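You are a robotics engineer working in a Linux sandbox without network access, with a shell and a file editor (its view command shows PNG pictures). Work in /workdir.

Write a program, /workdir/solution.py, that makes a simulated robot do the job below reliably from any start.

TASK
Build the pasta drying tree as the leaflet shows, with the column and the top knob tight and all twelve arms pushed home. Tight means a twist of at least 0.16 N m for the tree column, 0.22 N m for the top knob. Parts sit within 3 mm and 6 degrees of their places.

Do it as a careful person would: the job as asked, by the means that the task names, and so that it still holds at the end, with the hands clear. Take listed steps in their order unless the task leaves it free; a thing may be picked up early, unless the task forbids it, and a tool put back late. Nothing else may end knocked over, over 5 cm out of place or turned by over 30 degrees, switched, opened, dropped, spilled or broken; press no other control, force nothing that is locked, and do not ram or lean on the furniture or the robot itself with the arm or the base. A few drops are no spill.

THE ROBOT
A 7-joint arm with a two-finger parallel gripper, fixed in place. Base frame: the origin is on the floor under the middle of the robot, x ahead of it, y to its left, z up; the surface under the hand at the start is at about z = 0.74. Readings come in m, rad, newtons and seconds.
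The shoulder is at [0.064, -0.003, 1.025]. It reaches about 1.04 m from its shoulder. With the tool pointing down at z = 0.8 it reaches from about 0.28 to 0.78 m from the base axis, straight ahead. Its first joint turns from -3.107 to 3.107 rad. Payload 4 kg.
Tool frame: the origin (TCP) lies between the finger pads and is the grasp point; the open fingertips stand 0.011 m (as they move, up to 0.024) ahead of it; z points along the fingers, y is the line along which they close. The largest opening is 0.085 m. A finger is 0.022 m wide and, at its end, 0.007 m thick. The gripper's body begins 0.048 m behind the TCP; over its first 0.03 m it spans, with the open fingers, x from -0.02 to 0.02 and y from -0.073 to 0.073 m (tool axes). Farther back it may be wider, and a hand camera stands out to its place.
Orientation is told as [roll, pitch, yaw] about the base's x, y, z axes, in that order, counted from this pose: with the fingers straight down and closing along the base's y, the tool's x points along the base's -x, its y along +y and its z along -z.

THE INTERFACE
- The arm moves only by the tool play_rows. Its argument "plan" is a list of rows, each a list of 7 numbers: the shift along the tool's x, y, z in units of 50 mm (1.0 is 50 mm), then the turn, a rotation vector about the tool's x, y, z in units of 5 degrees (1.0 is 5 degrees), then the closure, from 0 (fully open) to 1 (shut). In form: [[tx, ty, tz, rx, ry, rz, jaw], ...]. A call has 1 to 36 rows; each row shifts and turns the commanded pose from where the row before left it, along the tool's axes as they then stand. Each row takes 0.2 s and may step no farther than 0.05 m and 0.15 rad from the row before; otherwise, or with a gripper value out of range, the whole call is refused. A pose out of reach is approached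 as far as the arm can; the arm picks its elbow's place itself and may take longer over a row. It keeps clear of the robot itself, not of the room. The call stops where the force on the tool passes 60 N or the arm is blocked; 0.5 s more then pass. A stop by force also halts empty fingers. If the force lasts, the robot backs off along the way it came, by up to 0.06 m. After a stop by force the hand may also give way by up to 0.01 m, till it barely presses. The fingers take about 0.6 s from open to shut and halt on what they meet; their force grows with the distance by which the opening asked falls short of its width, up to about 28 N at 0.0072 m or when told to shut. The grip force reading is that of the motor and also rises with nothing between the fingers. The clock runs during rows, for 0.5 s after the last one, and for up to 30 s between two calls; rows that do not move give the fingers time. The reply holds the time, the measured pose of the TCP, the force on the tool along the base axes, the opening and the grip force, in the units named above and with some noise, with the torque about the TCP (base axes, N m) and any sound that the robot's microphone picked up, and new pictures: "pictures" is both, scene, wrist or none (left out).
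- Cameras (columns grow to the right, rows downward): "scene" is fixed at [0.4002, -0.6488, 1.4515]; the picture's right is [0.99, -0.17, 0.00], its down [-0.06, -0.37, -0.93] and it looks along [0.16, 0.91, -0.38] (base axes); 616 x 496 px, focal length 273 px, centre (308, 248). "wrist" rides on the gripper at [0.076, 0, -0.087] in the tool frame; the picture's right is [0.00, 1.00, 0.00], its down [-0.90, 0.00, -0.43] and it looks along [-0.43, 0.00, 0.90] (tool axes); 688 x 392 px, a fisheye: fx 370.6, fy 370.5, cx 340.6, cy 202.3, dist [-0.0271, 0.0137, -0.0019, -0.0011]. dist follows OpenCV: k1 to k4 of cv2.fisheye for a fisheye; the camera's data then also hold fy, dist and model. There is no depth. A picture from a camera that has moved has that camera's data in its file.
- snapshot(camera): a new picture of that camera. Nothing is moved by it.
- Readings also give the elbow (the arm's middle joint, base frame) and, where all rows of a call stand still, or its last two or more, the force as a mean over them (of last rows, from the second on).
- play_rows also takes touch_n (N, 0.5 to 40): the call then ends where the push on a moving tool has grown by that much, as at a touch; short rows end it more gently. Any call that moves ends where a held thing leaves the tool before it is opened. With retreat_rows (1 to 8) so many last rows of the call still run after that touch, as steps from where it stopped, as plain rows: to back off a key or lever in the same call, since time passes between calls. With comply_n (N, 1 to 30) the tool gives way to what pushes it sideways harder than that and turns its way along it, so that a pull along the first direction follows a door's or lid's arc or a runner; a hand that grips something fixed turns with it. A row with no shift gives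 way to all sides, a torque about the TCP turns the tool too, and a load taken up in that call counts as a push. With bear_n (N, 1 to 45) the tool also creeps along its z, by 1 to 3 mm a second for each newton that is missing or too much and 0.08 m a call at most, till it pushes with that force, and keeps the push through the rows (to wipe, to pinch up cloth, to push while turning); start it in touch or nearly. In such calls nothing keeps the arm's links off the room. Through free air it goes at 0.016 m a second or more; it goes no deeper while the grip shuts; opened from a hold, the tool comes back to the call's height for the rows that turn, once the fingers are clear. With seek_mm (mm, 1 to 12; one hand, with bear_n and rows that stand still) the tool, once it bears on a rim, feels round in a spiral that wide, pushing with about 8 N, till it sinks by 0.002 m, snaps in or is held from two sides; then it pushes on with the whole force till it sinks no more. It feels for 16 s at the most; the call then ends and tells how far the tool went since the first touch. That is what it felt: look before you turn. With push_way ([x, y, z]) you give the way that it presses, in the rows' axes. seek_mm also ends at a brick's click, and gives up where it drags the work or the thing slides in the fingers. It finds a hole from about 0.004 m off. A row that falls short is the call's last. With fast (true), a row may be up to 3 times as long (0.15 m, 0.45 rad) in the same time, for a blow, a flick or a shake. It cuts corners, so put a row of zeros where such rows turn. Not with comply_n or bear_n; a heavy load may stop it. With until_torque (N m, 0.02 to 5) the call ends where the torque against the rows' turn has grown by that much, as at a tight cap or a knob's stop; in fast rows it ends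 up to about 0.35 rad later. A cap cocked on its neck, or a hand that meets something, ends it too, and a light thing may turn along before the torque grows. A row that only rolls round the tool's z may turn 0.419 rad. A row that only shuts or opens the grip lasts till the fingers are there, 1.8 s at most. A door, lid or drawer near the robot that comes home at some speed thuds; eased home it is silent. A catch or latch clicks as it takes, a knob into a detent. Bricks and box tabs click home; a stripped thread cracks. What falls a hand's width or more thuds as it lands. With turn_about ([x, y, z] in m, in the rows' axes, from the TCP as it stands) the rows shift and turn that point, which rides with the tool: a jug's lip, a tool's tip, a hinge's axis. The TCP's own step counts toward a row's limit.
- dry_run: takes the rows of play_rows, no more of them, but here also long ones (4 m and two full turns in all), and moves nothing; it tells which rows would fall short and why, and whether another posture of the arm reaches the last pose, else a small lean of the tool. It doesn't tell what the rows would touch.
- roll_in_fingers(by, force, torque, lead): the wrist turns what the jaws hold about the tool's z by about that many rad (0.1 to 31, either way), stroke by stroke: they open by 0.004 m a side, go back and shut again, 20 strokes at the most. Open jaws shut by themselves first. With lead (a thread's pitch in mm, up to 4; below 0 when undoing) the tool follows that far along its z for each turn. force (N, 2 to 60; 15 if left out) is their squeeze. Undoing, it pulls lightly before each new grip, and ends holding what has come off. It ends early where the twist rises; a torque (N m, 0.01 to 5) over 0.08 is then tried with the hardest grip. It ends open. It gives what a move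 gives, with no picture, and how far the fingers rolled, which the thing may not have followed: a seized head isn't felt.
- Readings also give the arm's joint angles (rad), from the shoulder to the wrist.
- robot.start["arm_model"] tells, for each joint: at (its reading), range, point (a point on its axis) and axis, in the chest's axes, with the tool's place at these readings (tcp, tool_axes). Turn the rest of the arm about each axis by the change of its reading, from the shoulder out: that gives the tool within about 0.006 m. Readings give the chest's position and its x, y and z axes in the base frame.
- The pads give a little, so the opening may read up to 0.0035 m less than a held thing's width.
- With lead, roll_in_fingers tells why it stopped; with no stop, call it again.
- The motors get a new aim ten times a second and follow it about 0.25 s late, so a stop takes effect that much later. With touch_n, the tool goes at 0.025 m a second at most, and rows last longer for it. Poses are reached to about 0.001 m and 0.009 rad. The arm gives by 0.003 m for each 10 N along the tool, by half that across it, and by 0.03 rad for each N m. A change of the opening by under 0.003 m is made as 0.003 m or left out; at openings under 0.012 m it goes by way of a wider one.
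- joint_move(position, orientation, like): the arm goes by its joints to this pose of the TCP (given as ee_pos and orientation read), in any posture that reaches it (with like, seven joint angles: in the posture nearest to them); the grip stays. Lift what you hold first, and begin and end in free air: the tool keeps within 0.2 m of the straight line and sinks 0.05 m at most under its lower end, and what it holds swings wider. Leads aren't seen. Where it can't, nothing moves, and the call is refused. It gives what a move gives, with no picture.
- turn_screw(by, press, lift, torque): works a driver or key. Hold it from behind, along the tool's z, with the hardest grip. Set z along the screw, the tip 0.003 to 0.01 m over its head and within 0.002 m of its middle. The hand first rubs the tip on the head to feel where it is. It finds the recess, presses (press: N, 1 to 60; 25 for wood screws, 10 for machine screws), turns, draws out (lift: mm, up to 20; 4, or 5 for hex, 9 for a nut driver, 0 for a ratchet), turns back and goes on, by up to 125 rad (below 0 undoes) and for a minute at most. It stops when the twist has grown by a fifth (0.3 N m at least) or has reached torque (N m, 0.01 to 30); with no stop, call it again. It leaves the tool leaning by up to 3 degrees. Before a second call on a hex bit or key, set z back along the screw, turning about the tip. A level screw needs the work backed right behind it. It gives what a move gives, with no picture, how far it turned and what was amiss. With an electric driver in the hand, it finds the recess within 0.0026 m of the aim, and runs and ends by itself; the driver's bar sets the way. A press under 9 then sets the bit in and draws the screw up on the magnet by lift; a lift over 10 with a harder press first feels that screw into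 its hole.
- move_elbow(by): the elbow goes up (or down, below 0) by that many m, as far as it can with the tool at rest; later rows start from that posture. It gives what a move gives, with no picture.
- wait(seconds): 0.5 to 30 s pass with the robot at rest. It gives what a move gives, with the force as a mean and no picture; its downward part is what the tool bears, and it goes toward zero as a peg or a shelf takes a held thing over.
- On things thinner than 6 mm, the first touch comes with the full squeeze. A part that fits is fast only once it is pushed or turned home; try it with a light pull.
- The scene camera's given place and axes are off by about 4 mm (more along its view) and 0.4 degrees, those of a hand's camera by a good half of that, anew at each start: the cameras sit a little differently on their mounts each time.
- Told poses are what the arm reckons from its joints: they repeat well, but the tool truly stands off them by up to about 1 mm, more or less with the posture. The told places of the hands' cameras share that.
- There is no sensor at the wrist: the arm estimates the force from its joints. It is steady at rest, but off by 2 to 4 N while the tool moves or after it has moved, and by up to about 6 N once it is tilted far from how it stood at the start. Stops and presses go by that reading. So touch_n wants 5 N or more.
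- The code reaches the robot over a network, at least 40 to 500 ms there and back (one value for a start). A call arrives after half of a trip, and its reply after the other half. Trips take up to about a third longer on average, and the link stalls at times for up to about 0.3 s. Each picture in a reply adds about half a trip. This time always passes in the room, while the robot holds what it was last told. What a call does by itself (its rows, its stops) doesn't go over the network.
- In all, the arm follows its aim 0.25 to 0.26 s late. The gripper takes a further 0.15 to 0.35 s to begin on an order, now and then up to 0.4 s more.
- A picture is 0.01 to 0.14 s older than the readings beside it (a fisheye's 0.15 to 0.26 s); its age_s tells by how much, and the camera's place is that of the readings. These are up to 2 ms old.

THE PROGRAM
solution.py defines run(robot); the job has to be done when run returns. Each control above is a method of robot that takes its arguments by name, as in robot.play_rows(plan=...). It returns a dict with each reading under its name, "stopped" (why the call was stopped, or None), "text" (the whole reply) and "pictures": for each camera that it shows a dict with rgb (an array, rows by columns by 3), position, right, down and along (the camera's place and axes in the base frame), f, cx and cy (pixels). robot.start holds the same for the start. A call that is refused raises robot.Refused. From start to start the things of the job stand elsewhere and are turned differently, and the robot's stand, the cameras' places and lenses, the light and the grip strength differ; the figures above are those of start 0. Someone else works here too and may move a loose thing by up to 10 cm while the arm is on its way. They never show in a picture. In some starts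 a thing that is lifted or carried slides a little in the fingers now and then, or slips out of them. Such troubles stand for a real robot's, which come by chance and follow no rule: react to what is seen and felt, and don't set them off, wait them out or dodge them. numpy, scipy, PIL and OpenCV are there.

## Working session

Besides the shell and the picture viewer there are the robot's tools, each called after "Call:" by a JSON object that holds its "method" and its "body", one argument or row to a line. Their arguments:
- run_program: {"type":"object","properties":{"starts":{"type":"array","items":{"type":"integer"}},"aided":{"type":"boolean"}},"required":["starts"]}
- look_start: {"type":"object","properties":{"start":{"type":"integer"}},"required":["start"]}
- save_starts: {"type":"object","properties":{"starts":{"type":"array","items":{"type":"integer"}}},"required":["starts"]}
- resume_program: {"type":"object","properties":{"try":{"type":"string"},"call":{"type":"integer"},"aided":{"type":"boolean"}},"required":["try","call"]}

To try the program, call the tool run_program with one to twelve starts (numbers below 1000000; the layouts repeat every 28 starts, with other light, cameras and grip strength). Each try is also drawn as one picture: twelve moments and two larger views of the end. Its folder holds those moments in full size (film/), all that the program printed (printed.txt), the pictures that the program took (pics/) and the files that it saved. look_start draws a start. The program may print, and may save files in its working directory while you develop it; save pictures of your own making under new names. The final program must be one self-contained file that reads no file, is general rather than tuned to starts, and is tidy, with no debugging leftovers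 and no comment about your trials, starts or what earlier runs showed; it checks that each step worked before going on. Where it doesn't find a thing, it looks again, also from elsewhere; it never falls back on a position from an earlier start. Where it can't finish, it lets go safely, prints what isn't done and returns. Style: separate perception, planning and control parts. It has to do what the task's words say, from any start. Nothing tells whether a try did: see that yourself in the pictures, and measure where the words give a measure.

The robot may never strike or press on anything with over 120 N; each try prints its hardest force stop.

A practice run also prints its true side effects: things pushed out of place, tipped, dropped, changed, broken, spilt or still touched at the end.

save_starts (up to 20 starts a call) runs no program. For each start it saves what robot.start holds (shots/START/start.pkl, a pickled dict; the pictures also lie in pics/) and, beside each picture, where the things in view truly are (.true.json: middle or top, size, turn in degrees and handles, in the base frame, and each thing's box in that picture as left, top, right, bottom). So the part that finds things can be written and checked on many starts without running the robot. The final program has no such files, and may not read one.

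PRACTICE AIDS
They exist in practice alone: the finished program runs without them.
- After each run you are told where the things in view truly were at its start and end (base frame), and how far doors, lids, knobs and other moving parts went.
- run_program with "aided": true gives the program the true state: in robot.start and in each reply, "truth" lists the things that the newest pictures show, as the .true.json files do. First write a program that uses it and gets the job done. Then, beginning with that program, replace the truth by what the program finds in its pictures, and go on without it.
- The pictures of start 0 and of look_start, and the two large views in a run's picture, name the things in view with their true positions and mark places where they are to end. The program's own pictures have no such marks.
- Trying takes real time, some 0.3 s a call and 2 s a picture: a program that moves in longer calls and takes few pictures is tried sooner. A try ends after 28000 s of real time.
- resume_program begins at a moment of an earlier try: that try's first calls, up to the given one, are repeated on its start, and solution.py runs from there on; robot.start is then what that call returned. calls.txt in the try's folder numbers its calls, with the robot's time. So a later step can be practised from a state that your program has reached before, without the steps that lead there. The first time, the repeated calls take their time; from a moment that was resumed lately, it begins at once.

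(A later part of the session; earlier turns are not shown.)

```bash
cd /workdir && cat src/30*.py
```

```text
# ======================================================================================
# Perception: finding things on the table
# ======================================================================================

class TopView:
    """The colour maps of several views, laid on level grids over an upright box."""

    def __init__(self, views, area, cell):
        self.views, self.area, self.cell = views, area, cell
        xs, ys = (np.arange(-half, half, cell) for half in area.half[:2])
        self.places = area.pose.world(np.stack([*np.meshgrid(xs, ys), np.zeros((len(ys), len(xs)))], -1))
        self.lookups = {}

    def lookup(self, z):
        """For each view: its pixel for each cell, whether it shows it, and from how far aside."""
        if z not in self.lookups:
            pts = np.dstack([self.places[..., :2], np.full(self.places.shape[:2], z)])
            self.lookups[z] = []
            for view in self.views:
                pixels, eye = view.project(pts), view.pose.p
                shown = view.read("usable", pixels) > 0.99
                self.lookups[z].append((pixels, shown, (level_distance(pts, eye) / (eye[2] - z)).astype(np.float32)))
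        return self.lookups[z]

    def layer(self, name, z, spread=0.3):
        """A map at height z; a small spread prefers the views that look straight down."""
        total, weight = 0.0, 1e-9
        for view, (pixels, shown, aside) in zip(self.views, self.lookup(z)):
            share = shown * (aside < 1.8) / (1 + (aside / spread) ** 4)
            total, weight = total + share * view.read(name, pixels), weight + share
        return (total / weight).astype(np.float32)

    def cells(self, length):
        return max(1, int(round(length / self.cell)))

    def ring_mean(self, layer, inner, outer):
        steps = np.arange(-self.cells(outer), self.cells(outer) + 1) * self.cell
        radius = np.hypot(*np.meshgrid(steps, steps))
        kernel = ((radius >= inner) & (radius <= outer)).astype(np.float32)
        return cv2.filter2D(layer, -1, kernel / kernel.sum())

    def box_mean(self, layer, length, width, along=0.0, across=0.0):
        """Means over boxes whose length runs along the rows, so far off each cell."""
        mean = cv2.blur(layer, (self.cells(length) | 1, self.cells(width) | 1))
        return np.roll(mean, (-round(across / self.cell), -round(along / self.cell)), (0, 1))

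    def best_turn(self, layer, measure, turns):
        """For each cell the best score of measure over the turns, and the bearing of that turn."""
        size = layer.shape[::-1]
        best, best_turn = np.full(layer.shape, -9, np.float32), np.zeros(layer.shape)
        for turn in turns:
            canvas = np.abs(about(2, turn)[:2, :2]) @ size + self.cells(0.06)
            warp = cv2.getRotationMatrix2D((size[0] / 2, size[1] / 2), np.degrees(turn), 1)
            warp[:, 2] += (canvas - size) / 2
            score = measure(cv2.warpAffine(layer, warp, tuple(canvas.astype(int))))
            score = cv2.warpAffine(score, warp, size, flags=cv2.INTER_LINEAR | cv2.WARP_INVERSE_MAP)
            best_turn[score > best] = turn
            best = np.maximum(best, score)
        return best, best_turn + bearing(self.area.pose.R[:, 0])

    def rectangles(self, layer, length, width, step):
        """For each cell how well a rectangle round it is filled and its rim is empty, and its bearing."""
        def filled(turned):
            sides = sum(self.box_mean(turned, length, 0.015, across=s * (width / 2 + 0.008)) for s in (-1, 1))
            ends = sum(self.box_mean(turned, 0.015, width, along=s * (length / 2 + 0.008)) for s in (-1, 1))
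            return self.box_mean(turned, length, width) - 0.08 * (sides + ends)

        return self.best_turn(layer, filled, np.radians(np.arange(0, 180, step)))

    def peaks(self, score, least, apart):
        """Cells of the local maxima, best first."""
        top = (score >= least) & (score == ndimage.maximum_filter(score, self.cells(2 * apart) | 1))
        chosen = []
        for cell in sorted(zip(*np.nonzero(top)), key=lambda c: -score[c]):
            if all(level_distance(self.places[cell], self.places[other]) > apart for other in chosen):
                chosen.append(cell)
        return chosen


def table_points(views, shoulder):
    """The places round the robot at which the views show bare table."""
    top = TopView(views, Box(upright(at_height(shoulder, TABLE_Z)), np.array([1.2, 1.2, 0])), 0.006)
    bare = ndimage.binary_opening(top.layer("table", TABLE_Z) > 0.5, iterations=2)
    return top.places[bare]


def find_table(views, shoulder):
    """The table top as a flat box whose x points away from the robot."""
    pts = table_points(views, shoulder) - at_height(shoulder, TABLE_Z)
    if len(pts) < 3000:
        raise Trouble("the table was not found")
    bins = np.arange(-1.5, 1.5, 0.006)

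    def counts(angle):
        return ndimage.gaussian_filter1d(np.histogram(pts @ heading(angle), bins)[0].astype(float), 1)

    angles = bearing(pts.mean(0)) + np.radians(np.arange(-45, 45, 0.5))
    yaw = max(angles, key=lambda angle: np.diff(counts(angle)).max())
    spans = [bins[:-1][c > 0.25 * c.max()][[0, -1]] + (0, 0.006) for c in (counts(yaw), counts(yaw + np.pi / 2))]
    frame = upright(at_height(shoulder, TABLE_Z), yaw)
    return Box(upright(frame.world([*np.mean(spans, 1), 0]), yaw), np.array([*np.ptp(spans, axis=1) / 2, 0]))


def find_leaflet(views, table):
    """The leaning board as a thin box whose x points away from its printed face, or None."""
    top = TopView(views, table, 0.004)

    def bottom_edge(white):
        behind = top.box_mean(white, 0.02, LEAFLET_WIDTH - 0.02, along=0.012)
        before = top.box_mean(white, 0.012, LEAFLET_WIDTH - 0.02, along=-0.008)
        beside = sum(top.box_mean(white, 0.012, 0.03, 0.008, side * (LEAFLET_WIDTH / 2 + 0.02)) for side in (-1, 1))
        return behind - before - 0.1 * beside

    score, yaw = top.best_turn(top.layer("white", TABLE_Z + 0.003), bottom_edge, np.radians(np.arange(-60, 61, 1.5)))
    for cell in top.peaks(score, 0.4, 0.2):
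        foot = Pose(top.places[cell], about(2, yaw[cell]) @ about(1, LEAFLET_LEAN))
        half = np.array([0.004, LEAFLET_WIDTH / 2 + 0.01, LEAFLET_HEIGHT / 2 + 0.005])
        return Box(foot @ upright((0.002, 0, LEAFLET_HEIGHT / 2)), half)
    return None


def find_racks(views, table):
    """The footprints of the racks as flat boxes whose x runs along the rails."""
    top = TopView(views, table, 0.003)
    score, yaw = top.rectangles(top.layer("wood", TABLE_Z + 0.012), RACK_LENGTH, RACK_WIDTH, 1.5)
    return [Box(upright(top.places[cell], yaw[cell]), np.array([RACK_LENGTH / 2, RACK_WIDTH / 2, 0]))
            for cell in top.peaks(score, 0.65, 0.14)]


class Finder:
    """Finds the parts that stand or lie on the table in some views."""

    def __init__(self, views, scene):
        self.views, self.scene = [view.without(scene.screens()) for view in views], scene
        self.top = TopView(self.views, Box(scene.table.pose, scene.table.half + 0.04), 0.002)
        self.on_table = scene.table.covers(self.top.places)
        self.off_racks = np.ones_like(self.on_table)
        for rack in scene.racks:
            self.off_racks &= ~rack.covers(self.top.places, 0.005)

    def near_views(self, part):
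        """The few views that show the most of a part from nearest by."""
        shares = [(view.shows(part.core()).mean(), view) for view in self.views]
        shares.sort(key=lambda pair: np.linalg.norm(pair[1].pose.p - part.middle) / (0.5 + pair[0]))
        return [view for share, view in shares if share > 0.3][:3]

    def confirmed(self, guesses, ways, least):
        """The guesses that fit edges."""
        parts = [fitted_lengthwise(guess, ways, views) for guess in guesses if (views := self.near_views(guess))]
        return self.distinct([part for part in parts if part.support >= least])

    @staticmethod
    def distinct(parts):
        """The parts, best first, without those that lie over or under a better one."""
        kept = []
        for part in sorted(parts, key=lambda p: -p.support):
            gaps = [np.sort(k.distance(part.core() * (1, 1, 0) + k.middle[2] * UP))[2] for k in kept]
            if min(gaps, default=1) > 0.001:
                kept.append(part)
        return kept

    def standing(self, kind, least=0.6):
        top = self.top
        if kind is COLUMN:
            wood = np.mean([top.layer("wood", TABLE_Z + z, 1.5) for z in (0.01, 0.06, 0.11)], 0)
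            score = top.ring_mean(wood, 0, 0.012) * self.off_racks - 0.3 * top.ring_mean(wood, 0.035, 0.05)
        else:
            layer = top.layer(kind.colour, TABLE_Z + 0.7 * kind.profile[-1][0])
            score = top.ring_mean(layer, 0.006, 0.9 * kind.radius) - top.ring_mean(layer, kind.radius + 0.005, kind.radius + 0.011)
        cells = top.peaks(score * self.on_table, 0.45, kind.radius)[:8]
        guesses = [Part(kind, upright(at_height(top.places[cell], TABLE_Z))) for cell in cells]
        return self.confirmed(guesses, lambda _: sliding(0.006), least)

    def strays(self, kind):
        """Parts that have fallen: they may lie on their side, lean on something, or stand on a rack or the base."""
        top, width = self.top, 2 * np.median([radius for _, radius in kind.profile])
        score, yaw = top.rectangles(top.layer(kind.colour, TABLE_Z + width / 2), kind.profile[-1][0], width, 6)
        cells = top.peaks(score * self.on_table * (self.off_racks | (kind.colour != "wood")), 0.45, width)[:5]
        raised, tipped = [], []
        for cell in cells:
            ground = self.scene.ground(top.places[cell])
            raised += [Part(kind, upright(ground))]
            tipped += [lying(kind, ground, yaw[cell] + k * np.pi / 4) for k in range(4 if kind.reversible else 8)]
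        tipped = self.confirmed(raised + tipped, lambda part: floating(part, (0.006, 0.006, 0.003), 0.12), 0.55)
        return (self.confirmed(raised, lambda _: sliding(0.006), 0.6)
                + [replace(part, support=part.support - (0.2 if part.standing else 0.07)) for part in tipped])

    def all_of(self, kind, wanted):
        if kind is ARM:
            return self.arms()
        parts = self.standing(kind)
        sure = sum(part.support > (0.8 if kind.colour == "wood" else 0.95) for part in parts)
        return parts if sure >= wanted else self.distinct(parts + self.strays(kind))

    def arms(self):
        top, guesses = self.top, []

        def bar(lit):
            centre = top.box_mean(lit, 0.006, 0.006)
            flanks = np.maximum(np.roll(lit, top.cells(0.008), 0), np.roll(lit, -top.cells(0.008), 0))
            ridge = ramp((centre - top.box_mean(flanks, 0.006, 0.002)) / (centre + 30), 0.0, 0.14).astype(np.float32)
            beyond = sum(top.box_mean(ridge, 0.01, 0.002, along=s * (ARM.length / 2 + 0.008)) for s in (-1, 1))
            return top.box_mean(ridge, ARM.length - 0.004, 0.002) - 0.08 * beyond

        for height, where in ((ARM.radius, self.on_table), (RACK_HEIGHT, ~self.off_racks)):
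            score, yaw = top.best_turn(top.layer("lit wood", TABLE_Z + height), bar, np.radians(np.arange(0, 180, 3)))
            for cell in top.peaks(score * where, 0.45, 0.009)[:40]:
                guesses += self.resting(top.places[cell], yaw[cell])
        arms = self.confirmed([arm for arm in guesses if not self.scene.is_rail(arm)],
                              lambda arm: floating(arm, (0.006, 0.006, 0.003), 0.04), 0.4)
        arms = [laid_down(arm, views) for arm in arms if arm.middle[2] > TABLE_Z and (views := self.near_views(arm))]
        return [arm for arm in arms if not self.scene.is_rail(arm) and self.scene.table.covers(arm.middle, -0.012)]

    def resting(self, middle, yaw):
        """Guesses of how an arm seen at this place rests: on the table, on a rack, or across its edge."""
        ends = middle + np.outer((-1, 1), ARM.length / 2 * heading(yaw))
        spots = np.linspace(*ends, 9)
        raised = np.any([rack.covers(spots, 0.008) for rack in self.scene.racks] + [self.scene.on_base(spots)], 0)
        low, plate, high = ARM.radius, ARM.radius + RACK_FLOOR, RACK_HEIGHT
        heights = [(low, low)]
        if any(rack.covers(middle) and np.abs(rack.pose.local(ends)[:, 1]).max() < RAIL_OFFSET - low
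               for rack in self.scene.racks):
            heights = [(plate, plate)]
        elif raised[:4].any() and raised[5:].any():
            heights = [(high, high), (plate, plate), (plate, high + 0.006), (high + 0.006, plate)]
        elif raised.any():
            heights += [(low, h)[::1 if raised[5:].any() else -1] for h in (plate, high + 0.004, high + 0.016)]
        pairs = [ends * (1, 1, 0) + np.outer(TABLE_Z + np.array(pair), UP) for pair in heights]
        return [Part(ARM, Pose(one, axes_along(other - one))) for one, other in pairs]


@dataclass
class Scene:
    """All that is known about the room: the fixed things, the tree so far and the loose parts."""
    shoulder: np.ndarray
    table: Box = None
    leaflet: Box = None
    racks: list = field(default_factory=list)
    base: Part = None
    mounted: list = field(default_factory=list)     # support stays 0 until a part has been seen on the tree
    loose: list = field(default_factory=list)
    misses: list = field(default_factory=list)      # where a part was seen but could not be picked up

    def trust(self, part):
        return part.support - 0.25 * sum(np.linalg.norm(miss - part.middle) < 0.012 for miss in self.misses)

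    def of_kind(self, kind):
        return [part for part in self.loose if part.kind is kind]

    def built(self, *kinds):
        return [part for part in self.mounted if part.kind in kinds]

    def arms_of(self, hub):
        return [arm for arm in self.built(ARM) if abs(arm.pose.p[2] - hub.middle[2]) < HUB.length / 2]

    def free_holes(self, hub):
        arms = self.arms_of(hub)
        return [hole for hole in hole_poses(hub.pose) if all(arm.pose.axis @ hole.axis < 0.7 for arm in arms)]

    def protrusion(self, arm):
        """How much further out a mounted arm ends than one that is home."""
        return level_distance(arm.reversed().p, self.base.pose.p) - HOLE_BOTTOM - ARM.length

    def standing_out(self, allowed):
        """The mounted arms that stand out by more than is allowed, the worst first."""
        return sorted((arm for arm in self.built(ARM) if self.protrusion(arm) > allowed), key=self.protrusion)[::-1]

    def is_rail(self, arm):
        """Whether what was taken for an arm is the rail of a rack."""
        for rack in self.racks:
            ends = rack.pose.local([arm.pose.p, arm.reversed().p])
            along, across, _ = np.abs(ends.mean(0))
            if abs(across - RAIL_OFFSET) < 0.009 and np.ptp(ends[:, 1]) < 0.025 and along < RACK_LENGTH / 2 + 0.02:
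                return True
        return False

    def on_base(self, pts):
        return level_distance(pts, self.base.pose.p) < BASE.radius if self.base else np.zeros(len(pts), bool)

    def ground(self, point):
        """The point under this one on which a part would rest."""
        on_rack = any(rack.covers(point) for rack in self.racks)
        return at_height(point, TABLE_Z + (BASE_HEIGHT if self.on_base(point[None])[0] else RACK_FLOOR * on_rack))

    def on_axis(self, z):
        return at_height(self.base.pose.p, z)

    def move_tree(self, shift=(0.0, 0.0), turn=0.0):
        centre = self.base.pose.p
        for part in [self.base] + self.mounted:
            part.pose = part.pose.turned(centre, turn * UP).shifted(at_height(shift, 0))

    def screens(self):
        """The tall things, which hide the table behind them; but not the leaflet's foot, where a part may lie."""
        board = [replace(self.leaflet, pose=self.leaflet.pose.advanced(0.025))] if self.leaflet else []
        return self.mounted + self.of_kind(COLUMN) + board

    def woodwork(self):
        """The things that have the colour of an arm."""
        racks = [Box(rack.pose, rack.half + RACK_HEIGHT * UP) for rack in self.racks]
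        return racks + [part for part in self.mounted + self.loose if part.kind.colour == ARM.colour]

    def near_edge(self):
        """The drop at the table's edge on the robot's side, as an obstacle for parts."""
        return Wall(self.table.pose.world(-self.table.half * (1, 0, 0)), self.table.pose.R[:, 0])

    def grounds(self):
        """What parts lie on; fingers may come very near to it."""
        floors = [Box(rack.pose, rack.half + RACK_FLOOR * UP) for rack in self.racks]
        return [Wall(TABLE_Z * UP, UP)] + floors

    def fixtures(self):
        """The robot's body, the leaflet, and the walls that may stand past the table's ends and far edge."""
        pose, half = self.table.pose, self.table.half
        walls = [Wall(pose.world(half * way), -pose.R @ way) for way in np.array([(1, 0, 0), (0, 1, 0), (0, -1, 0)])]
        robot = Box(upright(at_height(self.shoulder, TABLE_Z)), np.array([0.05, 0.05, 0.34]))
        return walls + [robot] + ([self.leaflet] if self.leaflet else [])

    def uprights(self, *without):
        """All obstacles but the grounds and the parts named."""
        rails = [Box(rack.pose @ upright((0, side * RAIL_OFFSET, 0)), np.array([RACK_LENGTH / 2, 0.007, RACK_HEIGHT]))
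                 for rack in self.racks for side in (-1, 1)]
        parts = [part for part in [self.base] + self.mounted + self.loose if part and part not in without]
        return self.fixtures() + rails + parts

    def obstacles(self, *without):
        return self.grounds() + self.uprights(*without)
```

```bash
cd /workdir && cat src/70*.py src/90*.py
```

```text
# ======================================================================================
# Control: looking
# ======================================================================================

class Eyes:
    """Takes the hand camera to where it is needed and keeps the scene up to date."""

    SWEEP_STEP, LEFTMOST, SWEEP_HEIGHT, SAFE_HEIGHT = np.radians(17), np.radians(125), 1.175, 1.04
    SWEEPS = ((0.52, 0.0, 0.0), (0.44, 0.5, 0.35), (0.56, 0.25, -0.3), (0.38, 0.75, 0.0))
    HOLE_CONTRAST, TREE_MOVED, TREE_TURNED = 0.17, 0.0025, np.radians(3)

    def __init__(self, arm, scene, planner):
        self.arm, self.kin, self.scene, self.planner = arm, arm.kin, scene, planner
        self.camera, self.latest = HandCamera(), None
        self.first_bearing, self.bearings, self.sweeps = self.kin.bearing_of(arm.pose.p), [], 0

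    def look(self):
        """A view from where the hand is, without what the held part hides."""
        picture = self.arm.picture()
        if self.camera.table_tint is None:
            self.camera.learn_tint([picture])
        self.latest = View(self.camera, picture, self.arm.opening)
        return self.latest.without([self.arm.load()] if self.arm.held else [])

    def look_from(self, poses, costs, opening=None):
        """A view from the best of the poses that can be reached."""
        spheres = self.arm.spheres(None if self.arm.held else opening)
        poses = self.planner.best_viewpoints(stack(poses), np.array(costs), spheres, self.arm.posture())
        for pose in poses[:2] + poses[3:40:8]:
            with contextlib.suppress(NoWay):
                self.arm.travel(pose, self.scene.obstacles(), opening)
                return self.look()
        raise NoWay("there is no room to look from")

    def look_at(self, point, side, slant, distance, spread=np.pi, aims=((0.35, 0.0),)):
        """A view of the point, as nearly as there is room from this side, at this slant and from so far."""
        options = list(itertools.product(
            np.arange(-spread, spread + 0.01, np.pi / 12), (0, -0.15, 0.15, -0.35), (0, 0.04, 0.09, 0.16), aims))
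        poses = [aimed_at(point, side + a, slant + b, distance + c, *aim) for a, b, c, aim in options]
        return self.look_from(poses, [abs(a) + 1.5 * abs(b) + 5 * c for a, b, c, _ in options])

    def look_down_on(self, point, turn, distance):
        """A view from straight above, with the camera on this side as seen from the robot."""
        options = list(itertools.product(np.radians(np.arange(-150, 151, 15)), (0.3, 0.15, 0.45), (0, 0.05, 0.12, 0.2)))
        poses = [aimed_at(point, self.kin.bearing_of(point) + a, 0.0, distance + c, b) for a, b, c in options]
        return self.look_from(poses, [abs(a - turn) + abs(b - 0.3) + 8 * c for a, b, c in options], MAX_OPENING)

    def look_across(self, part):
        """Two views of a part on the table, one from either side of it."""
        across = bearing(part.pose.axis) + np.pi / 2
        self.arm.grip(MAX_OPENING / 2)
        return [self.look_at(part.middle, across + turn, 0.4, 0.22, aims=((0.3, 0.0), (0.3, 0.4), (0.3, -0.4)))
                for turn in (0, np.pi)]

    # ---- the table

    def station(self, at, distance, twist, height):
        return holding(CAMERA_PLACE, at_height(self.kin.shoulder + distance * heading(at), height),
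                       tool_axes(at - np.pi / 2 + twist))

    def first_sweep(self):
        """Views along an arc over the table: to the left, then to the right, as far as the table goes."""
        arm, views, self.bearings = self.arm, [], []
        arm.move(Pose(at_height(arm.pose.p, max(arm.pose.p[2], self.SAFE_HEIGHT + 0.06)), arm.pose.R))
        distance, _, twist = self.SWEEPS[0]
        for steps, ahead in ((range(8), (0.45, 2.0)), (range(-1, -8, -1), (-1.0, 0.08))):
            for at in np.minimum(self.first_bearing + self.SWEEP_STEP * np.array(steps), self.LEFTMOST):
                try:
                    arm.travel(self.station(at, distance, twist, self.SWEEP_HEIGHT), [Wall(self.SAFE_HEIGHT * UP, UP)])
                except NoWay:
                    break
                views.append(self.look())
                self.bearings.append(at)
                seen = wrap(self.kin.bearing_of(table_points(views[-1:], self.kin.shoulder)) - at)
                if np.sum((seen > ahead[0]) & (seen < ahead[1])) < 200 or at == self.LEFTMOST:
                    break
        if not views:
            raise Trouble("there is no way to look over the table")
        self.camera.learn_tint([view.picture for view in views])
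        return [View(self.camera, view.picture, MAX_OPENING) for view in views]

    def sweep(self):
        """Views along the arc again, each time from somewhere else."""
        self.sweeps += 1
        distance, phase, twist = self.SWEEPS[self.sweeps % len(self.SWEEPS)]
        height = max([self.SWEEP_HEIGHT] + [part.reversed().p[2] + 0.14 for part in self.scene.mounted])
        bearings, views = np.minimum(np.sort(self.bearings) + (phase - 0.5) * self.SWEEP_STEP, self.LEFTMOST), []
        options = list(itertools.product((0, 0.06), (0, 0.05)))
        for at in bearings[::1 if self.kin.bearing_of(self.arm.pose.p) < bearings.mean() else -1]:
            with contextlib.suppress(NoWay):
                poses = [self.station(at, distance - less, twist, height + rise) for less, rise in options]
                views.append(self.look_from(poses, [8 * (less + rise) for less, rise in options], MAX_OPENING))
        if not views:
            raise Trouble("there is no way to look over the table")
        return views

    def survey(self):
        """Finds the table and all that is on it, and the camera's mounting error."""
        scene, views = self.scene, self.first_sweep()
        scene.table = find_table(views, scene.shoulder)
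        scene.leaflet = find_leaflet(views, scene.table)
        scene.racks = find_racks([view.without(scene.screens()) for view in views], scene.table)
        finder = Finder(views, scene)
        bases = finder.standing(BASE)
        if not (bases and finder.standing(COLUMN)):
            views += self.sweep()
        self.calibrate(bases[:1] + finder.standing(HUB)[:3], views)
        self.take_stock(views)
        views += [self.look_down_on(scene.base.middle, turn, distance)
                  for turn, distance in ((-2.2, 0.33), (-1.6, 0.22), (0.0, 0.22), (1.6, 0.22), (2.2, 0.33))]
        self.calibrate([scene.base] + scene.of_kind(HUB) + scene.of_kind(SPACER), views)
        self.take_stock(views)

    def calibrate(self, parts, views):
        fit = OutlineFit(parts, [sliding(0.01)] * len(parts), views, calibrate=True)
        fit.run(0.012)
        fit.run(0.004)

    def take_stock(self, views):
        """Finds the racks, the base, the tree on it and the parts that are still loose."""
        scene = self.scene
        scene.racks = find_racks([view.without(scene.screens()) for view in views], scene.table) or scene.racks
        bases = Finder(views, replace(scene, mounted=[])).standing(BASE, 0.35 if scene.mounted else 0.6)
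        if not scene.mounted:
            if not bases:
                raise Lost("the base was not found")
            scene.base = bases[0]
        else:
            if bases and level_distance(bases[0].middle, scene.base.middle) > 0.004:
                scene.move_tree(bases[0].middle - scene.base.middle)
            self.check_tree()
            if not all(arm.support for arm in scene.built(ARM)):
                self.inspect_arms()
        scene.loose = []
        for kind, count in KIT.items():
            if left := count - len(scene.built(kind)) - bool(self.arm.held and self.arm.held.kind is kind):
                scene.loose += sorted(Finder(views, scene).all_of(kind, left), key=scene.trust, reverse=True)[:left]
        trace("stock", ' '.join(f"{part.kind.name[0]}{part.support:.2f}" + ('' if part.plumb or part.kind is ARM else f'{part.middle.round(3)}{part.pose.axis.round(2)}') for part in scene.loose))

    # ---- single parts

    def refit(self, part, views):
        """A better estimate of a loose part, which takes its place in the scene."""
        views = [view.without([thing for thing in self.scene.mounted if thing.middle[2] > part.middle[2]])
                 for view in views]
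        guess = part
        if part.kind is KNOB or not (part.plumb or part.kind is ARM):
            guess = likeliest_rest(part, views, self.scene.ground(part.core().mean(0)))
        if guess.plumb:
            shift = sighted(guess, views, 0.5)
            better = None if shift is None else replace(guess, pose=guess.pose.shifted(shift))
        else:
            better = seen_lying(guess, views)
        if better is None or better.support < 0.4 or part.kind is ARM and self.scene.is_rail(better):
            self.scene.misses.append(part.middle)
            raise Lost(f"the {part.kind.name} is no longer where it was seen")
        trace("refit", part.kind.name, better.support, (better.middle - part.middle) * 1e3, better.middle)
        self.scene.loose[self.scene.loose.index(part)] = better
        return better

    def hole_turn(self, hub, views):
        """The turn that brings the hub's x onto one of its holes, or None if they are not seen."""
        turn, contrast = hole_yaw(hub, views)
        trace("   yaw", np.degrees(turn), contrast, np.degrees(bearing(hub.pose.R[:, 0]) + turn) % 90)
        return turn if contrast > self.HOLE_CONTRAST else None

    def check_held(self):
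        """Takes the pose of the part in the hand from the latest view; it has to sit about as it was taken."""
        arm, expected = self.arm, self.arm.load()
        sitting = expected.kind is ARM and sitting_in_hand(expected, arm.pose, self.latest, self.scene.woodwork())
        found = sitting or seen_in_hand(expected, arm.pose, self.latest)
        trace("held", found.kind.name, support(expected, [self.latest]), found.support, "foot",
              expected.pose.local(found.pose.p) @ expected.pose.R.T @ arm.pose.R * 1e3, "tip",
              np.degrees(turn_vector(found.pose.R @ expected.pose.R.T) @ arm.pose.R[:, 1]), arm.opening * 1e3)
        if sitting or found.support > 0.33:
            arm.held = Held(found.kind, found.pose.inverse() @ arm.pose)
        slipped = not sitting if found.kind is ARM else arm.load().pose.gap(expected.pose)[0] > 0.007
        if slipped or not arm.grips(found.kind):
            raise BadGrip(f"the {found.kind.name} has shifted in the fingers")

    # ---- the tree

    def past_arms(self, view):
        """The view without the arms that may hide a part of the trunk."""
        towards = unit(at_height(view.pose.p - self.scene.base.pose.p, 0))
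        return view.without([arm for arm in self.scene.built(ARM) if arm.pose.axis @ towards > -0.35])

    def track(self, part, view):
        """Shifts the tree to where the view shows this part of it; returns how far, infinite if it is not seen."""
        shift = sighted(part, [self.past_arms(view)], 0.45, 0.7)
        if shift is None:
            return np.inf
        self.scene.move_tree(shift)
        return np.linalg.norm(shift)

    def trunk(self):
        """What is known to stand on the axis of the tree, as one part."""
        parts = [part for part in self.scene.built(COLUMN, HUB, SPACER) if part.support]
        return stacked(parts) if parts else self.scene.base

    def check_tree(self):
        """Looks from two sides for where the tree stands, for its last part and for the holes of its hubs.

        Returns whether the holes of all hubs were seen.
        """
        scene, hubs, last = self.scene, self.scene.built(HUB), self.scene.built(COLUMN, HUB, SPACER, KNOB)[-1]
        point = scene.on_axis(min(last.pose.p[2], stack_height(1)) + 0.014 + 0.04 * (last.kind is COLUMN))
        views = [self.look_at(point, bearing(self.arm.pose.world(CAMERA_PLACE) - point), 1.0, 0.21)]
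        views.append(self.look_at(point, bearing(views[0].pose.p - point) - np.copysign(1.3, self.arm.posture()[5]),
                                  1.0, 0.21))
        views = [self.past_arms(view) for view in views]
        shift = sighted(self.trunk(), views, 0.5)
        if shift is None:
            raise Lost("the tree is no longer where it was seen")
        scene.move_tree(shift)
        trace("tree", shift * 1e3, scene.base.pose.p)
        if not last.support:
            last.support = float(sighted(last, views, 0.33) is not None)
            scene.mounted = [part for part in scene.mounted if part is not last or last.support]
        turns = {hub: turn for hub in scene.built(HUB) if (turn := self.hole_turn(hub, views)) is not None}
        self.turn_hubs(turns)
        return len(turns) == len(hubs)

    def turn_hubs(self, turns):
        """Takes over measured turns of hubs; hubs that the knob locks can only turn with the whole tree."""
        common = np.median(list(turns.values())) if turns and self.scene.built(KNOB) else 0.0
        common *= abs(common) > self.TREE_TURNED
        self.scene.move_tree(turn=common)
        for hub, turn in turns.items():
            hub.pose = hub.pose @ spin(turn - common)

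    def confirm(self, part):
        """Checks that a part that was put on the axis of the tree is there."""
        if not part.support:
            view = self.look()
            part.support = float(sighted(part, [view], 0.4) is not None)
            if not part.support or self.track(self.trunk(), view) > self.TREE_MOVED:
                self.check_tree()
        if not part.support:
            raise Lost(f"the {part.kind.name} is not on the tree")

    def sight_post(self, post, in_doubt):
        """Looks past the held part at the base or the rod below; returns whether the hand had to go elsewhere."""
        view = self.look()
        self.check_held()
        moved = self.track(post, view.without(self.scene.built(HUB, SPACER)))
        if post.kind is BASE and moved == np.inf:
            raise Lost("the base is no longer where it was seen")
        if post.kind is BASE or moved <= self.TREE_MOVED and not in_doubt:
            return False
        self.check_tree()
        return True

    def measure_hole(self, hub, way):
        """Looks past the held arm at the hole that faces this way; returns its pose as it is seen."""
        aims = list(itertools.product((0.55, 0.35), (-0.3, 0.3)))
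        self.look_at(hub.middle + HUB.radius * way, bearing(way), 0.92, 0.22, np.pi / 4, aims)
        self.check_held()
        view = self.past_arms(self.latest.without([self.arm.load()]))
        if self.track(self.trunk(), view) > self.TREE_MOVED:
            self.check_tree()
        offset = hole_offset(hub, max(hole_poses(hub.pose), key=lambda hole: hole.axis @ way).axis, view)
        if offset is None:
            self.check_tree()
        turn, rise = offset or (0.0, 0.0)
        self.turn_hubs({hub: turn})
        return max(self.scene.free_holes(hub), key=lambda hole: hole.axis @ way).shifted(rise * UP)

    def hanging_in(self, hole, views):
        """The arm that the views show in this hole, or None."""
        core = self.scene.built(HUB, SPACER, KNOB)
        arm = seen_in_hole(hole, [view.without(core) for view in views])
        trace("   hanging", arm.support, self.scene.protrusion(arm) * 1e3, np.degrees(np.arcsin(-arm.pose.axis[2])),
              np.degrees(wrap(bearing(arm.pose.axis) - bearing(hole.axis))))
        return arm if arm.support > 0.3 else None

    def inspect_arms(self):
        """Looks down on all four sides of the tree and takes the arms as they are seen in their holes."""
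        scene, hubs = self.scene, self.scene.built(HUB)
        views = [self.look_down_on(hole.advanced(0.11).p, wrap(self.arm.posture()[5]), 0.27)
                 for hole in hole_poses(hubs[1].pose)]
        shift = sighted(self.trunk(), [self.past_arms(view.without(scene.built(KNOB))) for view in views], 0.4)
        if shift is not None:
            scene.move_tree(shift)
        arms = [self.hanging_in(hole, views) for hub in hubs for hole in hole_poses(hub.pose)]
        scene.mounted = scene.built(COLUMN, HUB, SPACER, KNOB) + [arm for arm in arms if arm]


# ======================================================================================
# The job
# ======================================================================================

class Job:
    """The steps of the leaflet. Each can be begun again after trouble."""

    LEVELS = ("bottom", "middle", "top")
    ATTEMPTS, YAW_TOLERANCE, TORQUE_MARGIN = 10, np.radians(3), 1.35

    def __init__(self, robot):
        self.arm = Arm(robot)
        self.scene = Scene(self.arm.kin.shoulder)
        self.planner = GraspPlanner(self.arm.kin, self.scene)
        self.eyes = Eyes(self.arm, self.scene, self.planner)
        self.hands = Hands(self.arm, self.eyes)
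        self.left = list(self.steps())

    def steps(self):
        yield "looking over the table", self.eyes.survey
        yield "setting the column on its stud", self.set_column
        yield "screwing the column tight", self.screw_column
        for level, name in enumerate(self.LEVELS):
            yield f"fitting the {name} hub", functools.partial(self.fit_hub, level)
            yield f"fitting the {name} spacer", functools.partial(self.fit_spacer, level)
        yield "staggering the hubs", self.stagger_hubs
        yield "setting the knob on the rod", self.set_knob
        yield "screwing the knob tight", self.screw_knob
        yield "making room at the arms", self.free_arms
        for (level, name), count in itertools.product(enumerate(self.LEVELS), range(1, 5)):
            yield f"fitting arm {count} of the {name} hub", functools.partial(self.fit_arms, level, count)
        yield "checking that all arms are home", self.check_arms

    def work(self):
        """Does the steps in their order, up to one that keeps failing."""
        while self.left and self.persist(*self.left[0]):
            del self.left[0]

    def persist(self, name, step):
        trace("STEP", name)
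        trouble = None
        for attempt in range(self.ATTEMPTS):
            try:
                if trouble and self.scene.base:
                    self.recover(trouble, thorough=attempt > 1 and attempt % 2 == 0)
                step()
                return True
            except Trouble as error:
                trouble = error
                print(f"Trouble while {name}: {trouble}.")
                trace("TROUBLE", trouble)
        return False

    def recover(self, trouble, thorough):
        """Looks over the table again if something is not in its place, and gives up a bad grip."""
        if thorough or isinstance(trouble, Lost):
            self.eyes.take_stock(self.eyes.sweep())
        if self.arm.held and (thorough or isinstance(trouble, BadGrip)):
            self.hands.put_aside()

    def stand_clear(self):
        """Puts down what is still held and takes the hand up and away from the tree."""
        arm = self.arm
        with contextlib.suppress(Trouble):
            if arm.held:
                self.hands.put_aside()
        with contextlib.suppress(Trouble):
            if self.scene.base and arm.pose.p[2] < stack_height(3) + 0.07:
                self.eyes.look_down_on(self.scene.on_axis(stack_height(3)), wrap(arm.posture()[5]), 0.25)

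    def rod(self):
        return Part(ROD, upright(self.scene.on_axis(stack_height(0))))

    def set_column(self):
        if not self.scene.built(COLUMN):
            self.hands.mount(COLUMN, self.scene.base, TABLE_Z + BASE.length - FREE_DROP)
        self.eyes.confirm(self.scene.built(COLUMN)[0])

    def screw_column(self):
        holds = [grasp(COLUMN, lean, -0.009, 0.07) for lean in (0.85, 0.7, 1.1)]
        self.screw_tight(self.scene.built(COLUMN)[0], TABLE_Z + BASE_HEIGHT, COLUMN_TORQUE + 0.06,
                         grasp(ROD, 0.0, 0.0, COLUMN.length - 0.035), ROD, holds, 0.9)

    def screw_tight(self, part, seat, torque, top_hold, top, holds, stroke):
        """Spins a part down by its top, which is of the kind top, and tightens it with one of the holds."""
        for _ in range(4):
            turns_left = (part.pose.p[2] - seat) / THREAD_PITCH
            self.hands.spin_down(part, top_hold, top, 2 * np.pi * turns_left + 8)
            part.pose = upright(self.scene.on_axis(seat))
            if self.hands.tighten(part, holds, self.TORQUE_MARGIN * torque, stroke):
                self.eyes.check_tree()
                return
        raise Trouble(f"the {part.kind.name} does not get tight")

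    def fit_hub(self, level):
        hubs = self.scene.built(HUB)
        if len(hubs) == level:
            yaw = bearing(hubs[-1].pose.R[:, 0]) + HUB_STAGGER if hubs else self.planner.first_hub_yaw()
            self.hands.mount(HUB, self.rod(), stack_height(level), yaw)
        hub = self.scene.built(HUB)[level]
        self.eyes.confirm(hub)
        if (turn := self.eyes.hole_turn(hub, [self.eyes.latest])) is not None:
            self.eyes.turn_hubs({hub: turn})

    def fit_spacer(self, level):
        if len(self.scene.built(SPACER)) == level:
            self.hands.mount(SPACER, self.rod(), stack_height(level) + HUB.length)
        self.eyes.confirm(self.scene.built(SPACER)[level])

    def stagger_hubs(self):
        """Turns the upper hubs until each stands 30 degrees on from the one below."""
        hubs = self.scene.built(HUB)
        for _ in range(6):
            if not self.eyes.check_tree():
                raise Trouble("the holes of a hub are not seen")
            yaws = np.array([bearing(hub.pose.R[:, 0]) for hub in hubs])
            errors = wrap(yaws - yaws[0] - HUB_STAGGER * np.arange(3), np.pi / 2)
            if np.ptp(errors) < self.YAW_TOLERANCE:
                return
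            wrong = 1 if abs(errors[1]) > self.YAW_TOLERANCE / 2 else 2
            self.hands.turn_hub(hubs[wrong], -errors[wrong])
        raise Trouble("the hubs do not stay staggered")

    def set_knob(self):
        if not self.scene.built(KNOB):
            self.hands.mount(KNOB, self.rod(), stack_height(0) + ROD.length - FREE_DROP)
        self.eyes.confirm(self.scene.built(KNOB)[0])

    def screw_knob(self):
        hold = grasp(KNOB, 0.0, 0.0, KNOB_CENTRE - 0.012)
        self.screw_tight(self.scene.built(KNOB)[0], stack_height(3), KNOB_TORQUE, hold, KNOB, [hold], 1.4)

    def free_arms(self):
        """Pushes out the arms that lie cornered, while the tree is still slim; what fails is left for later."""
        for _ in range(3):
            cornered = [arm for arm in self.scene.of_kind(ARM) if self.planner.cornered(arm)]
            if not cornered:
                break
            try:
                self.hands.shove(max(cornered, key=self.scene.trust))
            except Trouble as trouble:
                print(f"Trouble while making room at an arm: {trouble}.")
                trace("TROUBLE", trouble)
                self.eyes.take_stock(self.eyes.sweep())

    def fit_arms(self, level, count):
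        hub = self.scene.built(HUB)[level]
        while len(self.scene.arms_of(hub)) < count:
            self.hands.plug_in(hub)
            for _ in range(2):
                if standing_out := self.scene.standing_out(2 * PROTRUSION):
                    self.hands.push_home(standing_out[0])

    def check_arms(self):
        """Looks at all arms; fits those that are missing and pushes home those that stand out."""
        for _ in range(KIT[ARM]):
            self.eyes.inspect_arms()
            if standing_out := self.scene.standing_out(PROTRUSION):
                self.hands.push_home(standing_out[0])
            elif len(self.scene.built(ARM)) == KIT[ARM]:
                return
            for level in range(3):
                self.fit_arms(level, 4)
        raise Trouble("not all arms stay home")


def run(robot):
    job = Job(robot)
    try:
        job.work()
    finally:
        job.stand_clear()
        print("Not done: " + "; ".join(name for name, _ in job.left) + "." if job.left else "The tree is built.")
```

```bash
cd /workdir && cat src/80*.py
```

```text
# ======================================================================================
# Control: handling the parts
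# ======================================================================================

class Hands:
    """Picks parts up, fits them and lets them go."""

    def __init__(self, arm, eyes):
        self.arm, self.eyes, self.scene, self.planner = arm, eyes, eyes.scene, eyes.planner

    def go(self, pose, opening=None):
        self.arm.travel(pose, self.scene.obstacles(), opening)

    # ---- taking and leaving

    def fetch(self, kind, targets):
        """Sees to it that a part of this kind is held with a grasp that suits one of the targets."""
        arm, planner = self.arm, self.planner
        if arm.held and arm.held.kind is kind and planner.placings(arm.held, targets, arm.posture()):
            return
        if arm.held:
            self.put_aside()
        placing = planner.placing_table(kind, targets)
        if placing.max() <= 0:
            raise NoWay(f"the place of the {kind.name} cannot be reached")
        for _ in range(4):
            if self.pick_up(kind, placing):
                return
            if self.pick_up(kind, planner.placing_table(kind, planner.free_places(kind, arm.pose.p)[::4])):
                self.put_aside()
            elif parts := self.scene.of_kind(kind):
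                self.shove(max(parts, key=self.scene.trust))
            else:
                break
        raise Lost(f"no {kind.name} is seen where it can be picked up")

    def pick_up(self, kind, placing):
        """Picks up a part with a grasp that suits placing; returns whether there was room to take one."""
        arm, planner = self.arm, self.planner
        for _ in range(4):
            if not (pick := planner.next_pick(kind, placing, arm.posture())):
                break
            trace("pick", kind.name, pick.score, "lean", np.arccos(-pick.grasp.axis[2]), pick.grasp.p * 1e3)
            views = self.examine(pick)
            part = self.eyes.refit(pick.part, views)
            as_thought = abs(part.pose.axis @ pick.part.pose.axis) > 0.95
            if as_thought and (pick := planner.best_pick(part, placing, arm.posture())):
                trace("   anew", pick.score, pick.opening * 1e3, "lean", np.arccos(-pick.grasp.axis[2]), pick.grasp.p * 1e3)
                if kind is HUB:
                    pick = pick.spun(self.eyes.hole_turn(Part(HUB, pick.frame), views) or 0.0)
                self.lift(pick)
                return True
        return False

    def examine(self, pick):
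        """Close views of the part to be picked; the last one is from the start of the pick."""
        kind, views = pick.part.kind, []
        start = pick.tool.advanced(-self.planner.BACK_OFF)
        if not pick.part.plumb:
            options = list(itertools.product((-0.09, 0.09, -0.06, 0.06, 0.0), (0.02, 0.07, 0.14)))
            poses = [start.shifted(aside * start.R[:, 1] + rise * UP) for aside, rise in options]
            costs = [3 * rise - 6 * abs(aside) for aside, rise in options]
            views.append(self.eyes.look_from(poses, costs, pick.opening))
        elif kind is HUB and unit(start.world(CAMERA_PLACE) - pick.part.middle)[2] > 0.75:
            views.append(self.eyes.look_at(pick.part.middle, bearing(start.R[:, 0]), 0.9, 0.18))
        self.go(start, pick.opening)
        return views + [self.eyes.look()]

    def lift(self, pick):
        part, start = pick.part, pick.tool.advanced(-self.planner.BACK_OFF)
        if np.any(np.array([*self.arm.pose.gap(start), abs(self.arm.opening - pick.opening)]) > (0.02, 0.12, 0.005)):
            self.go(start, pick.opening)
        try:
            self.take_hold(part.kind, pick.frame, pick.grasp)
        except Lost:
            self.scene.misses.append(part.middle)
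            raise
        self.scene.loose.remove(part)
        self.arm.move(self.arm.aim.shifted(self.planner.LIFT * UP), step=0.012)

    def shove(self, part):
        """Pushes a part that cannot be picked up towards where it can, and looks where it has gone."""
        arm, eyes = self.arm, self.eyes
        part = eyes.refit(part, eyes.look_across(part))
        push, (above, start, touch, end) = ShovePlanner(self.planner, part).plan()
        trace("shove", part.middle * 1e3, start.p * 1e3, push.length * push.way * 1e3, start.R.T.ravel())
        arm.grip(0)
        self.go(above)
        for pose in (start, touch, end):
            if arm.push(pose, step=0.004, touch_n=7):
                break
        trace("shoved", (arm.pose.p - end.p) * 1e3, arm.force)
        arm.move(arm.pose.shifted(-0.004 * push.way))
        arm.move(arm.aim.shifted(above.p - start.p))
        eyes.take_stock(eyes.look_across(push.outcome(part)) + eyes.sweep())

    def approach(self, pose):
        """Brings the open fingers round a part, the last stretch ready to stop at a touch."""
        self.arm.move(pose.advanced(-0.03))
        if self.arm.push(pose, step=0.005, touch_n=9) and self.arm.pose.gap(pose)[0] > 0.003:
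            self.arm.move(pose.advanced(-0.05))
            raise Lost("the fingers met something on their way to a part")

    def close_on(self, kind):
        self.arm.grip(0)
        if not self.arm.grips(kind):
            width = self.arm.opening
            self.let_go(kind)
            raise Lost(f"the fingers closed to {1000 * width:.0f} mm and not on the {kind.name}")

    def take_hold(self, kind, frame, hold):
        """Grasps a part with this pose, so that it can be carried."""
        self.approach(frame @ hold)
        self.close_on(kind)
        error = (frame @ hold).inverse() @ self.arm.pose
        self.arm.held = Held(kind, hold @ Pose(error.p * (1, 0, 1), about(1, turn_vector(error.R)[1])))

    def let_go(self, kind):
        """Opens the fingers and draws them back."""
        self.arm.held = None
        self.arm.grip(open_width(kind))
        self.arm.move(self.arm.aim.advanced(-self.planner.RETREAT), step=0.012)

    def bring(self, targets):
        """Carries the held part to the way in of one of the targets; returns the part's pose at that target."""
        held = self.arm.held
        for target, frame in self.planner.placings(held, targets, self.arm.posture())[:6]:
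            with contextlib.suppress(NoWay):
                self.go((frame @ held.grasp).shifted(target.way_out))
                return frame
        raise BadGrip(f"the {held.kind.name} cannot be brought to its place as it is held")

    def put_aside(self):
        """Sets the held part down on a free spot of the table; on its side if it cannot be stood up as it is held."""
        arm, held = self.arm, self.arm.held
        try:
            frame = self.bring(self.planner.free_places(held.kind, arm.pose.p))
        except BadGrip:
            frame = self.bring(self.planner.free_places(held.kind, arm.pose.p, on_side=True))
        arm.move((frame @ held.grasp).shifted(0.03 * UP), step=0.012)
        arm.push((frame @ held.grasp).shifted(-(SET_DOWN_GAP + 0.003) * UP), step=0.004, touch_n=6)
        arm.push(arm.pose.shifted(0.002 * UP))
        self.scene.loose.append(Part(held.kind, frame.shifted(-SET_DOWN_GAP * UP), 1.0))
        self.let_go(held.kind)

    # ---- the parts on the axis of the tree

    def foot_height(self):
        return self.arm.load().pose.p[2]

    def hover(self, target, post, in_doubt):
        """Brings the held part over the post, which has to be seen there; returns the part's pose at the target."""
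        def centred(pose):
            return Pose(self.scene.on_axis(pose.p[2]), pose.R)

        frame = self.bring([replace(target, pose=centred(target.pose))])
        if self.eyes.sight_post(replace(post, pose=centred(post.pose)), in_doubt):
            frame = self.bring([replace(target, pose=centred(target.pose))])
        return centred(frame)

    def find_post(self, frame, top, tries):
        """Lowers the held part until the post with this top is in its bore.

        Returns the tool's pose for the part at the frame, or None if the bore was not found.
        """
        arm, inside = self.arm, top - frame.p[2]
        enough = 0.75 * inside if arm.held.kind is KNOB else min(0.009, inside / 2)     # a knob held askew sinks half way
        across = unit(at_height(arm.pose.R[:, 1], 0))
        for offset in search_offsets(0.0018 * np.cross(UP, across), 0.0018 * across, tries):
            seated = (frame @ arm.held.grasp).shifted(offset)
            above = seated.shifted((inside + 0.005) * UP)
            arm.move(above)
            arm.push(above.shifted(-min(0.02, inside + 0.0115) * UP), step=0.003, touch_n=6)
            trace("peck", offset * 1e3, (self.foot_height() - top) * 1e3, arm.force)
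            if self.foot_height() < top - enough:
                return seated
            if self.foot_height() > top + 0.003:
                break
            arm.move(above)
        arm.move(above.shifted(0.02 * UP))
        return None

    def lower(self, seated, rest):
        """Lowers the held part along its post until something bears it at about this height."""
        for _ in range(3):
            self.arm.push(seated.shifted(-0.007 * UP), step=0.005, touch_n=8)
            if self.foot_height() < rest + 0.006:
                break

    def mount(self, kind, post, rest, yaw=0.0):
        """Fetches a part and leaves it on the post, with its foot at the height rest."""
        arm, top = self.arm, post.pose.p[2] + post.kind.length
        clear = top + (0.045 if kind is COLUMN else 0.025)
        target = Target(upright(self.scene.on_axis(rest), yaw), (clear - rest) * UP, kind is HUB)
        self.fetch(kind, [target])
        frame = target.pose
        try:
            for in_doubt, tries in ((False, 5), (True, 25)):
                frame = self.hover(target, post, in_doubt)
                if seated := self.find_post(frame, top, tries):
                    break
            else:
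                raise BadGrip(f"the {kind.name} does not go on its post")
            if top - rest > FREE_DROP + 0.001:
                self.lower(seated, rest)
            trace("rest", (self.foot_height() - rest) * 1e3, arm.force)
            if self.foot_height() < rest - 0.0045:
                arm.move(arm.pose.shifted((clear - self.foot_height()) * UP))
                raise Lost(f"there is nothing under the {kind.name}")
            arm.push(arm.pose.shifted(0.0012 * UP))
        except Lost:
            if arm.held or level_distance(arm.pose.p, frame.p) > 0.05:
                raise
        self.scene.mounted.append(Part(kind, frame))
        self.let_go(kind)

    def reach_round(self, part, holds, turn):
        """Brings the open fingers round a mounted part for turning it; earlier holds are preferred."""
        frame, hold = self.planner.mounted_grip(
            part, stack(holds), 0.1 * np.arange(len(holds)), self.arm.posture(), turn)
        self.go((frame @ hold).advanced(-self.planner.RETREAT), max(open_width(part.kind), 0.04))
        self.approach(frame @ hold)
        return frame, hold

    def turn_hub(self, hub, turn):
        """Turns a hub that sits on the rod."""
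        holds = [grasp(HUB, lean, -0.005, level, high)
                 for lean, level in ((1.4, 0.013), (1.2, 0.01), (1.0, 0.007), (0.8, 0.004)) for high in (False, True)]
        frame, hold = self.reach_round(hub, holds, turn)
        self.close_on(HUB)
        self.arm.play([frame @ spin(angle) @ hold for angle in np.linspace(0, turn, int(abs(turn) / 0.06) + 2)[1:]])
        hub.pose = hub.pose @ spin(turn)
        self.let_go(HUB)

    def spin_down(self, part, hold, kind, most):
        """Rolls a part down its thread by something of this kind at its top, until the twist rises or by most."""
        self.reach_round(part, [hold], -1.5)
        rolled, stopped = 0.0, False
        while rolled < most - 2 and not stopped:
            self.arm.keep_elbow_up(0.05)
            angle, stopped = self.arm.roll(min(most - rolled, 12.0), THREAD_PITCH)
            trace("rolled", angle, stopped, self.arm.pose.p)
            rolled += max(angle, 1.0)
        self.let_go(kind)

    def tighten(self, part, holds, torque, stroke):
        """Turns a part slowly, grip after grip; returns whether twice in a row a short turn met the torque."""
        arm, firm = self.arm, 0
        frame, hold = self.reach_round(part, holds, -stroke)
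        for count in itertools.count():
            self.close_on(part.kind)
            stop = arm.play([frame @ spin(-angle) @ hold for angle in np.arange(0.04, stroke, 0.04)], until_torque=torque)
            turned = -turn_vector(arm.pose.R @ (frame @ hold).R.T)[2]
            trace("tighten", turned, stop, arm.reply["ft_torque"], arm.force)
            met = bool(stop) and stop != FELL_SHORT
            firm = firm + 1 if met and turned < 0.35 else 0
            if firm == 2 or count >= (9 if met else 3):
                self.let_go(part.kind)
                return firm == 2
            arm.grip(open_width(part.kind))
            arm.play([frame @ spin(-angle) @ hold for angle in np.linspace(turned, 0, int(abs(turned) / 0.1) + 2)[1:]])

    # ---- the arms

    def plug_in(self, hub):
        """Fetches an arm and pushes it home in a free hole of the hub."""
        arm, scene = self.arm, self.scene
        targets = [hole_target(hole) for hole in scene.free_holes(hub)]
        self.fetch(ARM, targets)
        self.eyes.look()
        self.eyes.check_held()
        options = self.planner.placings(arm.held, targets, arm.posture())
        if not options:
            raise BadGrip("the arm cannot be brought to a hole as it is held")
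        hole = self.eyes.measure_hole(hub, options[0][0].pose.axis)
        frame = self.bring([hole_target(hole)])
        with contextlib.suppress(Lost):
            if not Insertion(arm, frame).from_outside():
                raise Trouble("the arm does not go into its hole")
        self.release_in(hole)

    def release_in(self, hole):
        """Lets an arm go in a hole and looks whether it is home; if in doubt, also from above."""
        scene = self.scene
        scene.mounted.append(hanging(hole))
        self.let_go(ARM)
        seen = self.eyes.hanging_in(hole, [self.eyes.look()])
        if seen and seen.support > 0.45 and scene.protrusion(seen) < 2 * PROTRUSION:
            scene.mounted[-1] = seen
        else:
            self.eyes.inspect_arms()
            if not any(part.distance(hole.advanced(0.04).p) < 0.004 for part in scene.built(ARM)):
                raise Lost("the arm is not in its hole")

    def push_home(self, part):
        """Takes hold of an arm that stands out of its hole and pushes it to the bottom."""
        holes = [hole for hub in self.scene.built(HUB) for hole in hole_poses(hub.pose)]
        hole = min(holes, key=lambda hole: part.distance(hole.advanced(0.03).p))
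        part.support = 0.0
        frame, hold = self.planner.mounted_grip(part, *grasp_choices(ARM), self.arm.posture())
        self.go((frame @ hold).advanced(-self.planner.RETREAT), open_width(ARM))
        self.take_hold(ARM, frame, hold)
        out = max(self.scene.protrusion(part), 0.0)
        self.scene.mounted.remove(part)
        with contextlib.suppress(Lost):
            Insertion(self.arm, frame.advanced(-out)).from_inside()
        self.release_in(hole)


class Insertion:
    """Pushes the held arm into a hole by feel; frame is its pose at the bottom. Depths count from there outwards.

    Resistance is the force reading plus a share for how far the tool lags behind its aim, which is less noisy.
    """

    OUTSIDE, ENTERED, NEARLY, PRESSED, FORCED = 0.025, 0.014, 0.0025, -0.0025, -0.0065
    STIFFNESS, TOUCH, BOTTOM = 1500.0, 3.9, 4.8

    def __init__(self, arm, frame):
        self.arm, self.way, self.home = arm, frame.axis, frame @ arm.held.grasp
        self.tare()

    def tare(self):
        self.free_force, self.free_lag = self.arm.force, self.arm.pose.p - self.arm.aim.p

    @property
    def depth(self):
        return (self.arm.pose.p - self.free_lag - self.home.p) @ self.way

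    def press(self, depth, step=0.002):
        """Aims the tip at this depth; returns the resistance."""
        self.arm.push(self.home.shifted(depth * self.way), step)
        force = self.arm.force - self.free_force
        trace("   press", depth * 1e3, "at", self.depth * 1e3, "F",
              np.array([force @ self.way, force @ np.cross(UP, self.way), force[2]]))
        return force @ self.way + self.STIFFNESS * (self.depth - depth)

    def give_way(self):
        """Follows the sideways force, which would wedge the arm in the hole."""
        force = self.arm.force - self.free_force
        aside = force - (force @ self.way) * self.way
        self.home = self.home.shifted(0.0004 * max(np.linalg.norm(aside) - 1.5, 0) * unit(aside))

    def ease_off(self):
        """Takes the push off: a tree that is let go while it is tipped flings the arm out."""
        for _ in range(5):
            if self.press(self.depth - 0.0005) < self.TOUCH:
                break

    def from_outside(self):
        """Feels for the hole and pushes on to its bottom; returns whether it got there, else it draws out."""
        first = self.home
        for offset in search_offsets(0.0018 * UP, 0.0018 * np.cross(UP, self.way), 13):
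            self.home = first.shifted(offset)
            self.press(self.OUTSIDE, 0.006)
            self.tare()
            trace("probe", offset * 1e3)
            if self.press(self.ENTERED) < self.TOUCH and self.from_inside():
                return True
            self.press(self.OUTSIDE, 0.005)
        self.press(0.035, 0.006)
        return False

    def from_inside(self):
        """Pushes on until something resists; returns whether that was at the depth of the bottom."""
        for depth in np.arange(self.NEARLY, max(self.depth - 0.002, 2 * self.NEARLY), 0.006)[::-1]:
            self.give_way()
            if (nearly := self.press(depth, 0.004)) > self.TOUCH:
                self.ease_off()
                return False
        self.give_way()
        felt = any(self.press(depth) - nearly > self.BOTTOM for depth in (self.PRESSED, self.FORCED))
        self.ease_off()
        return felt
```

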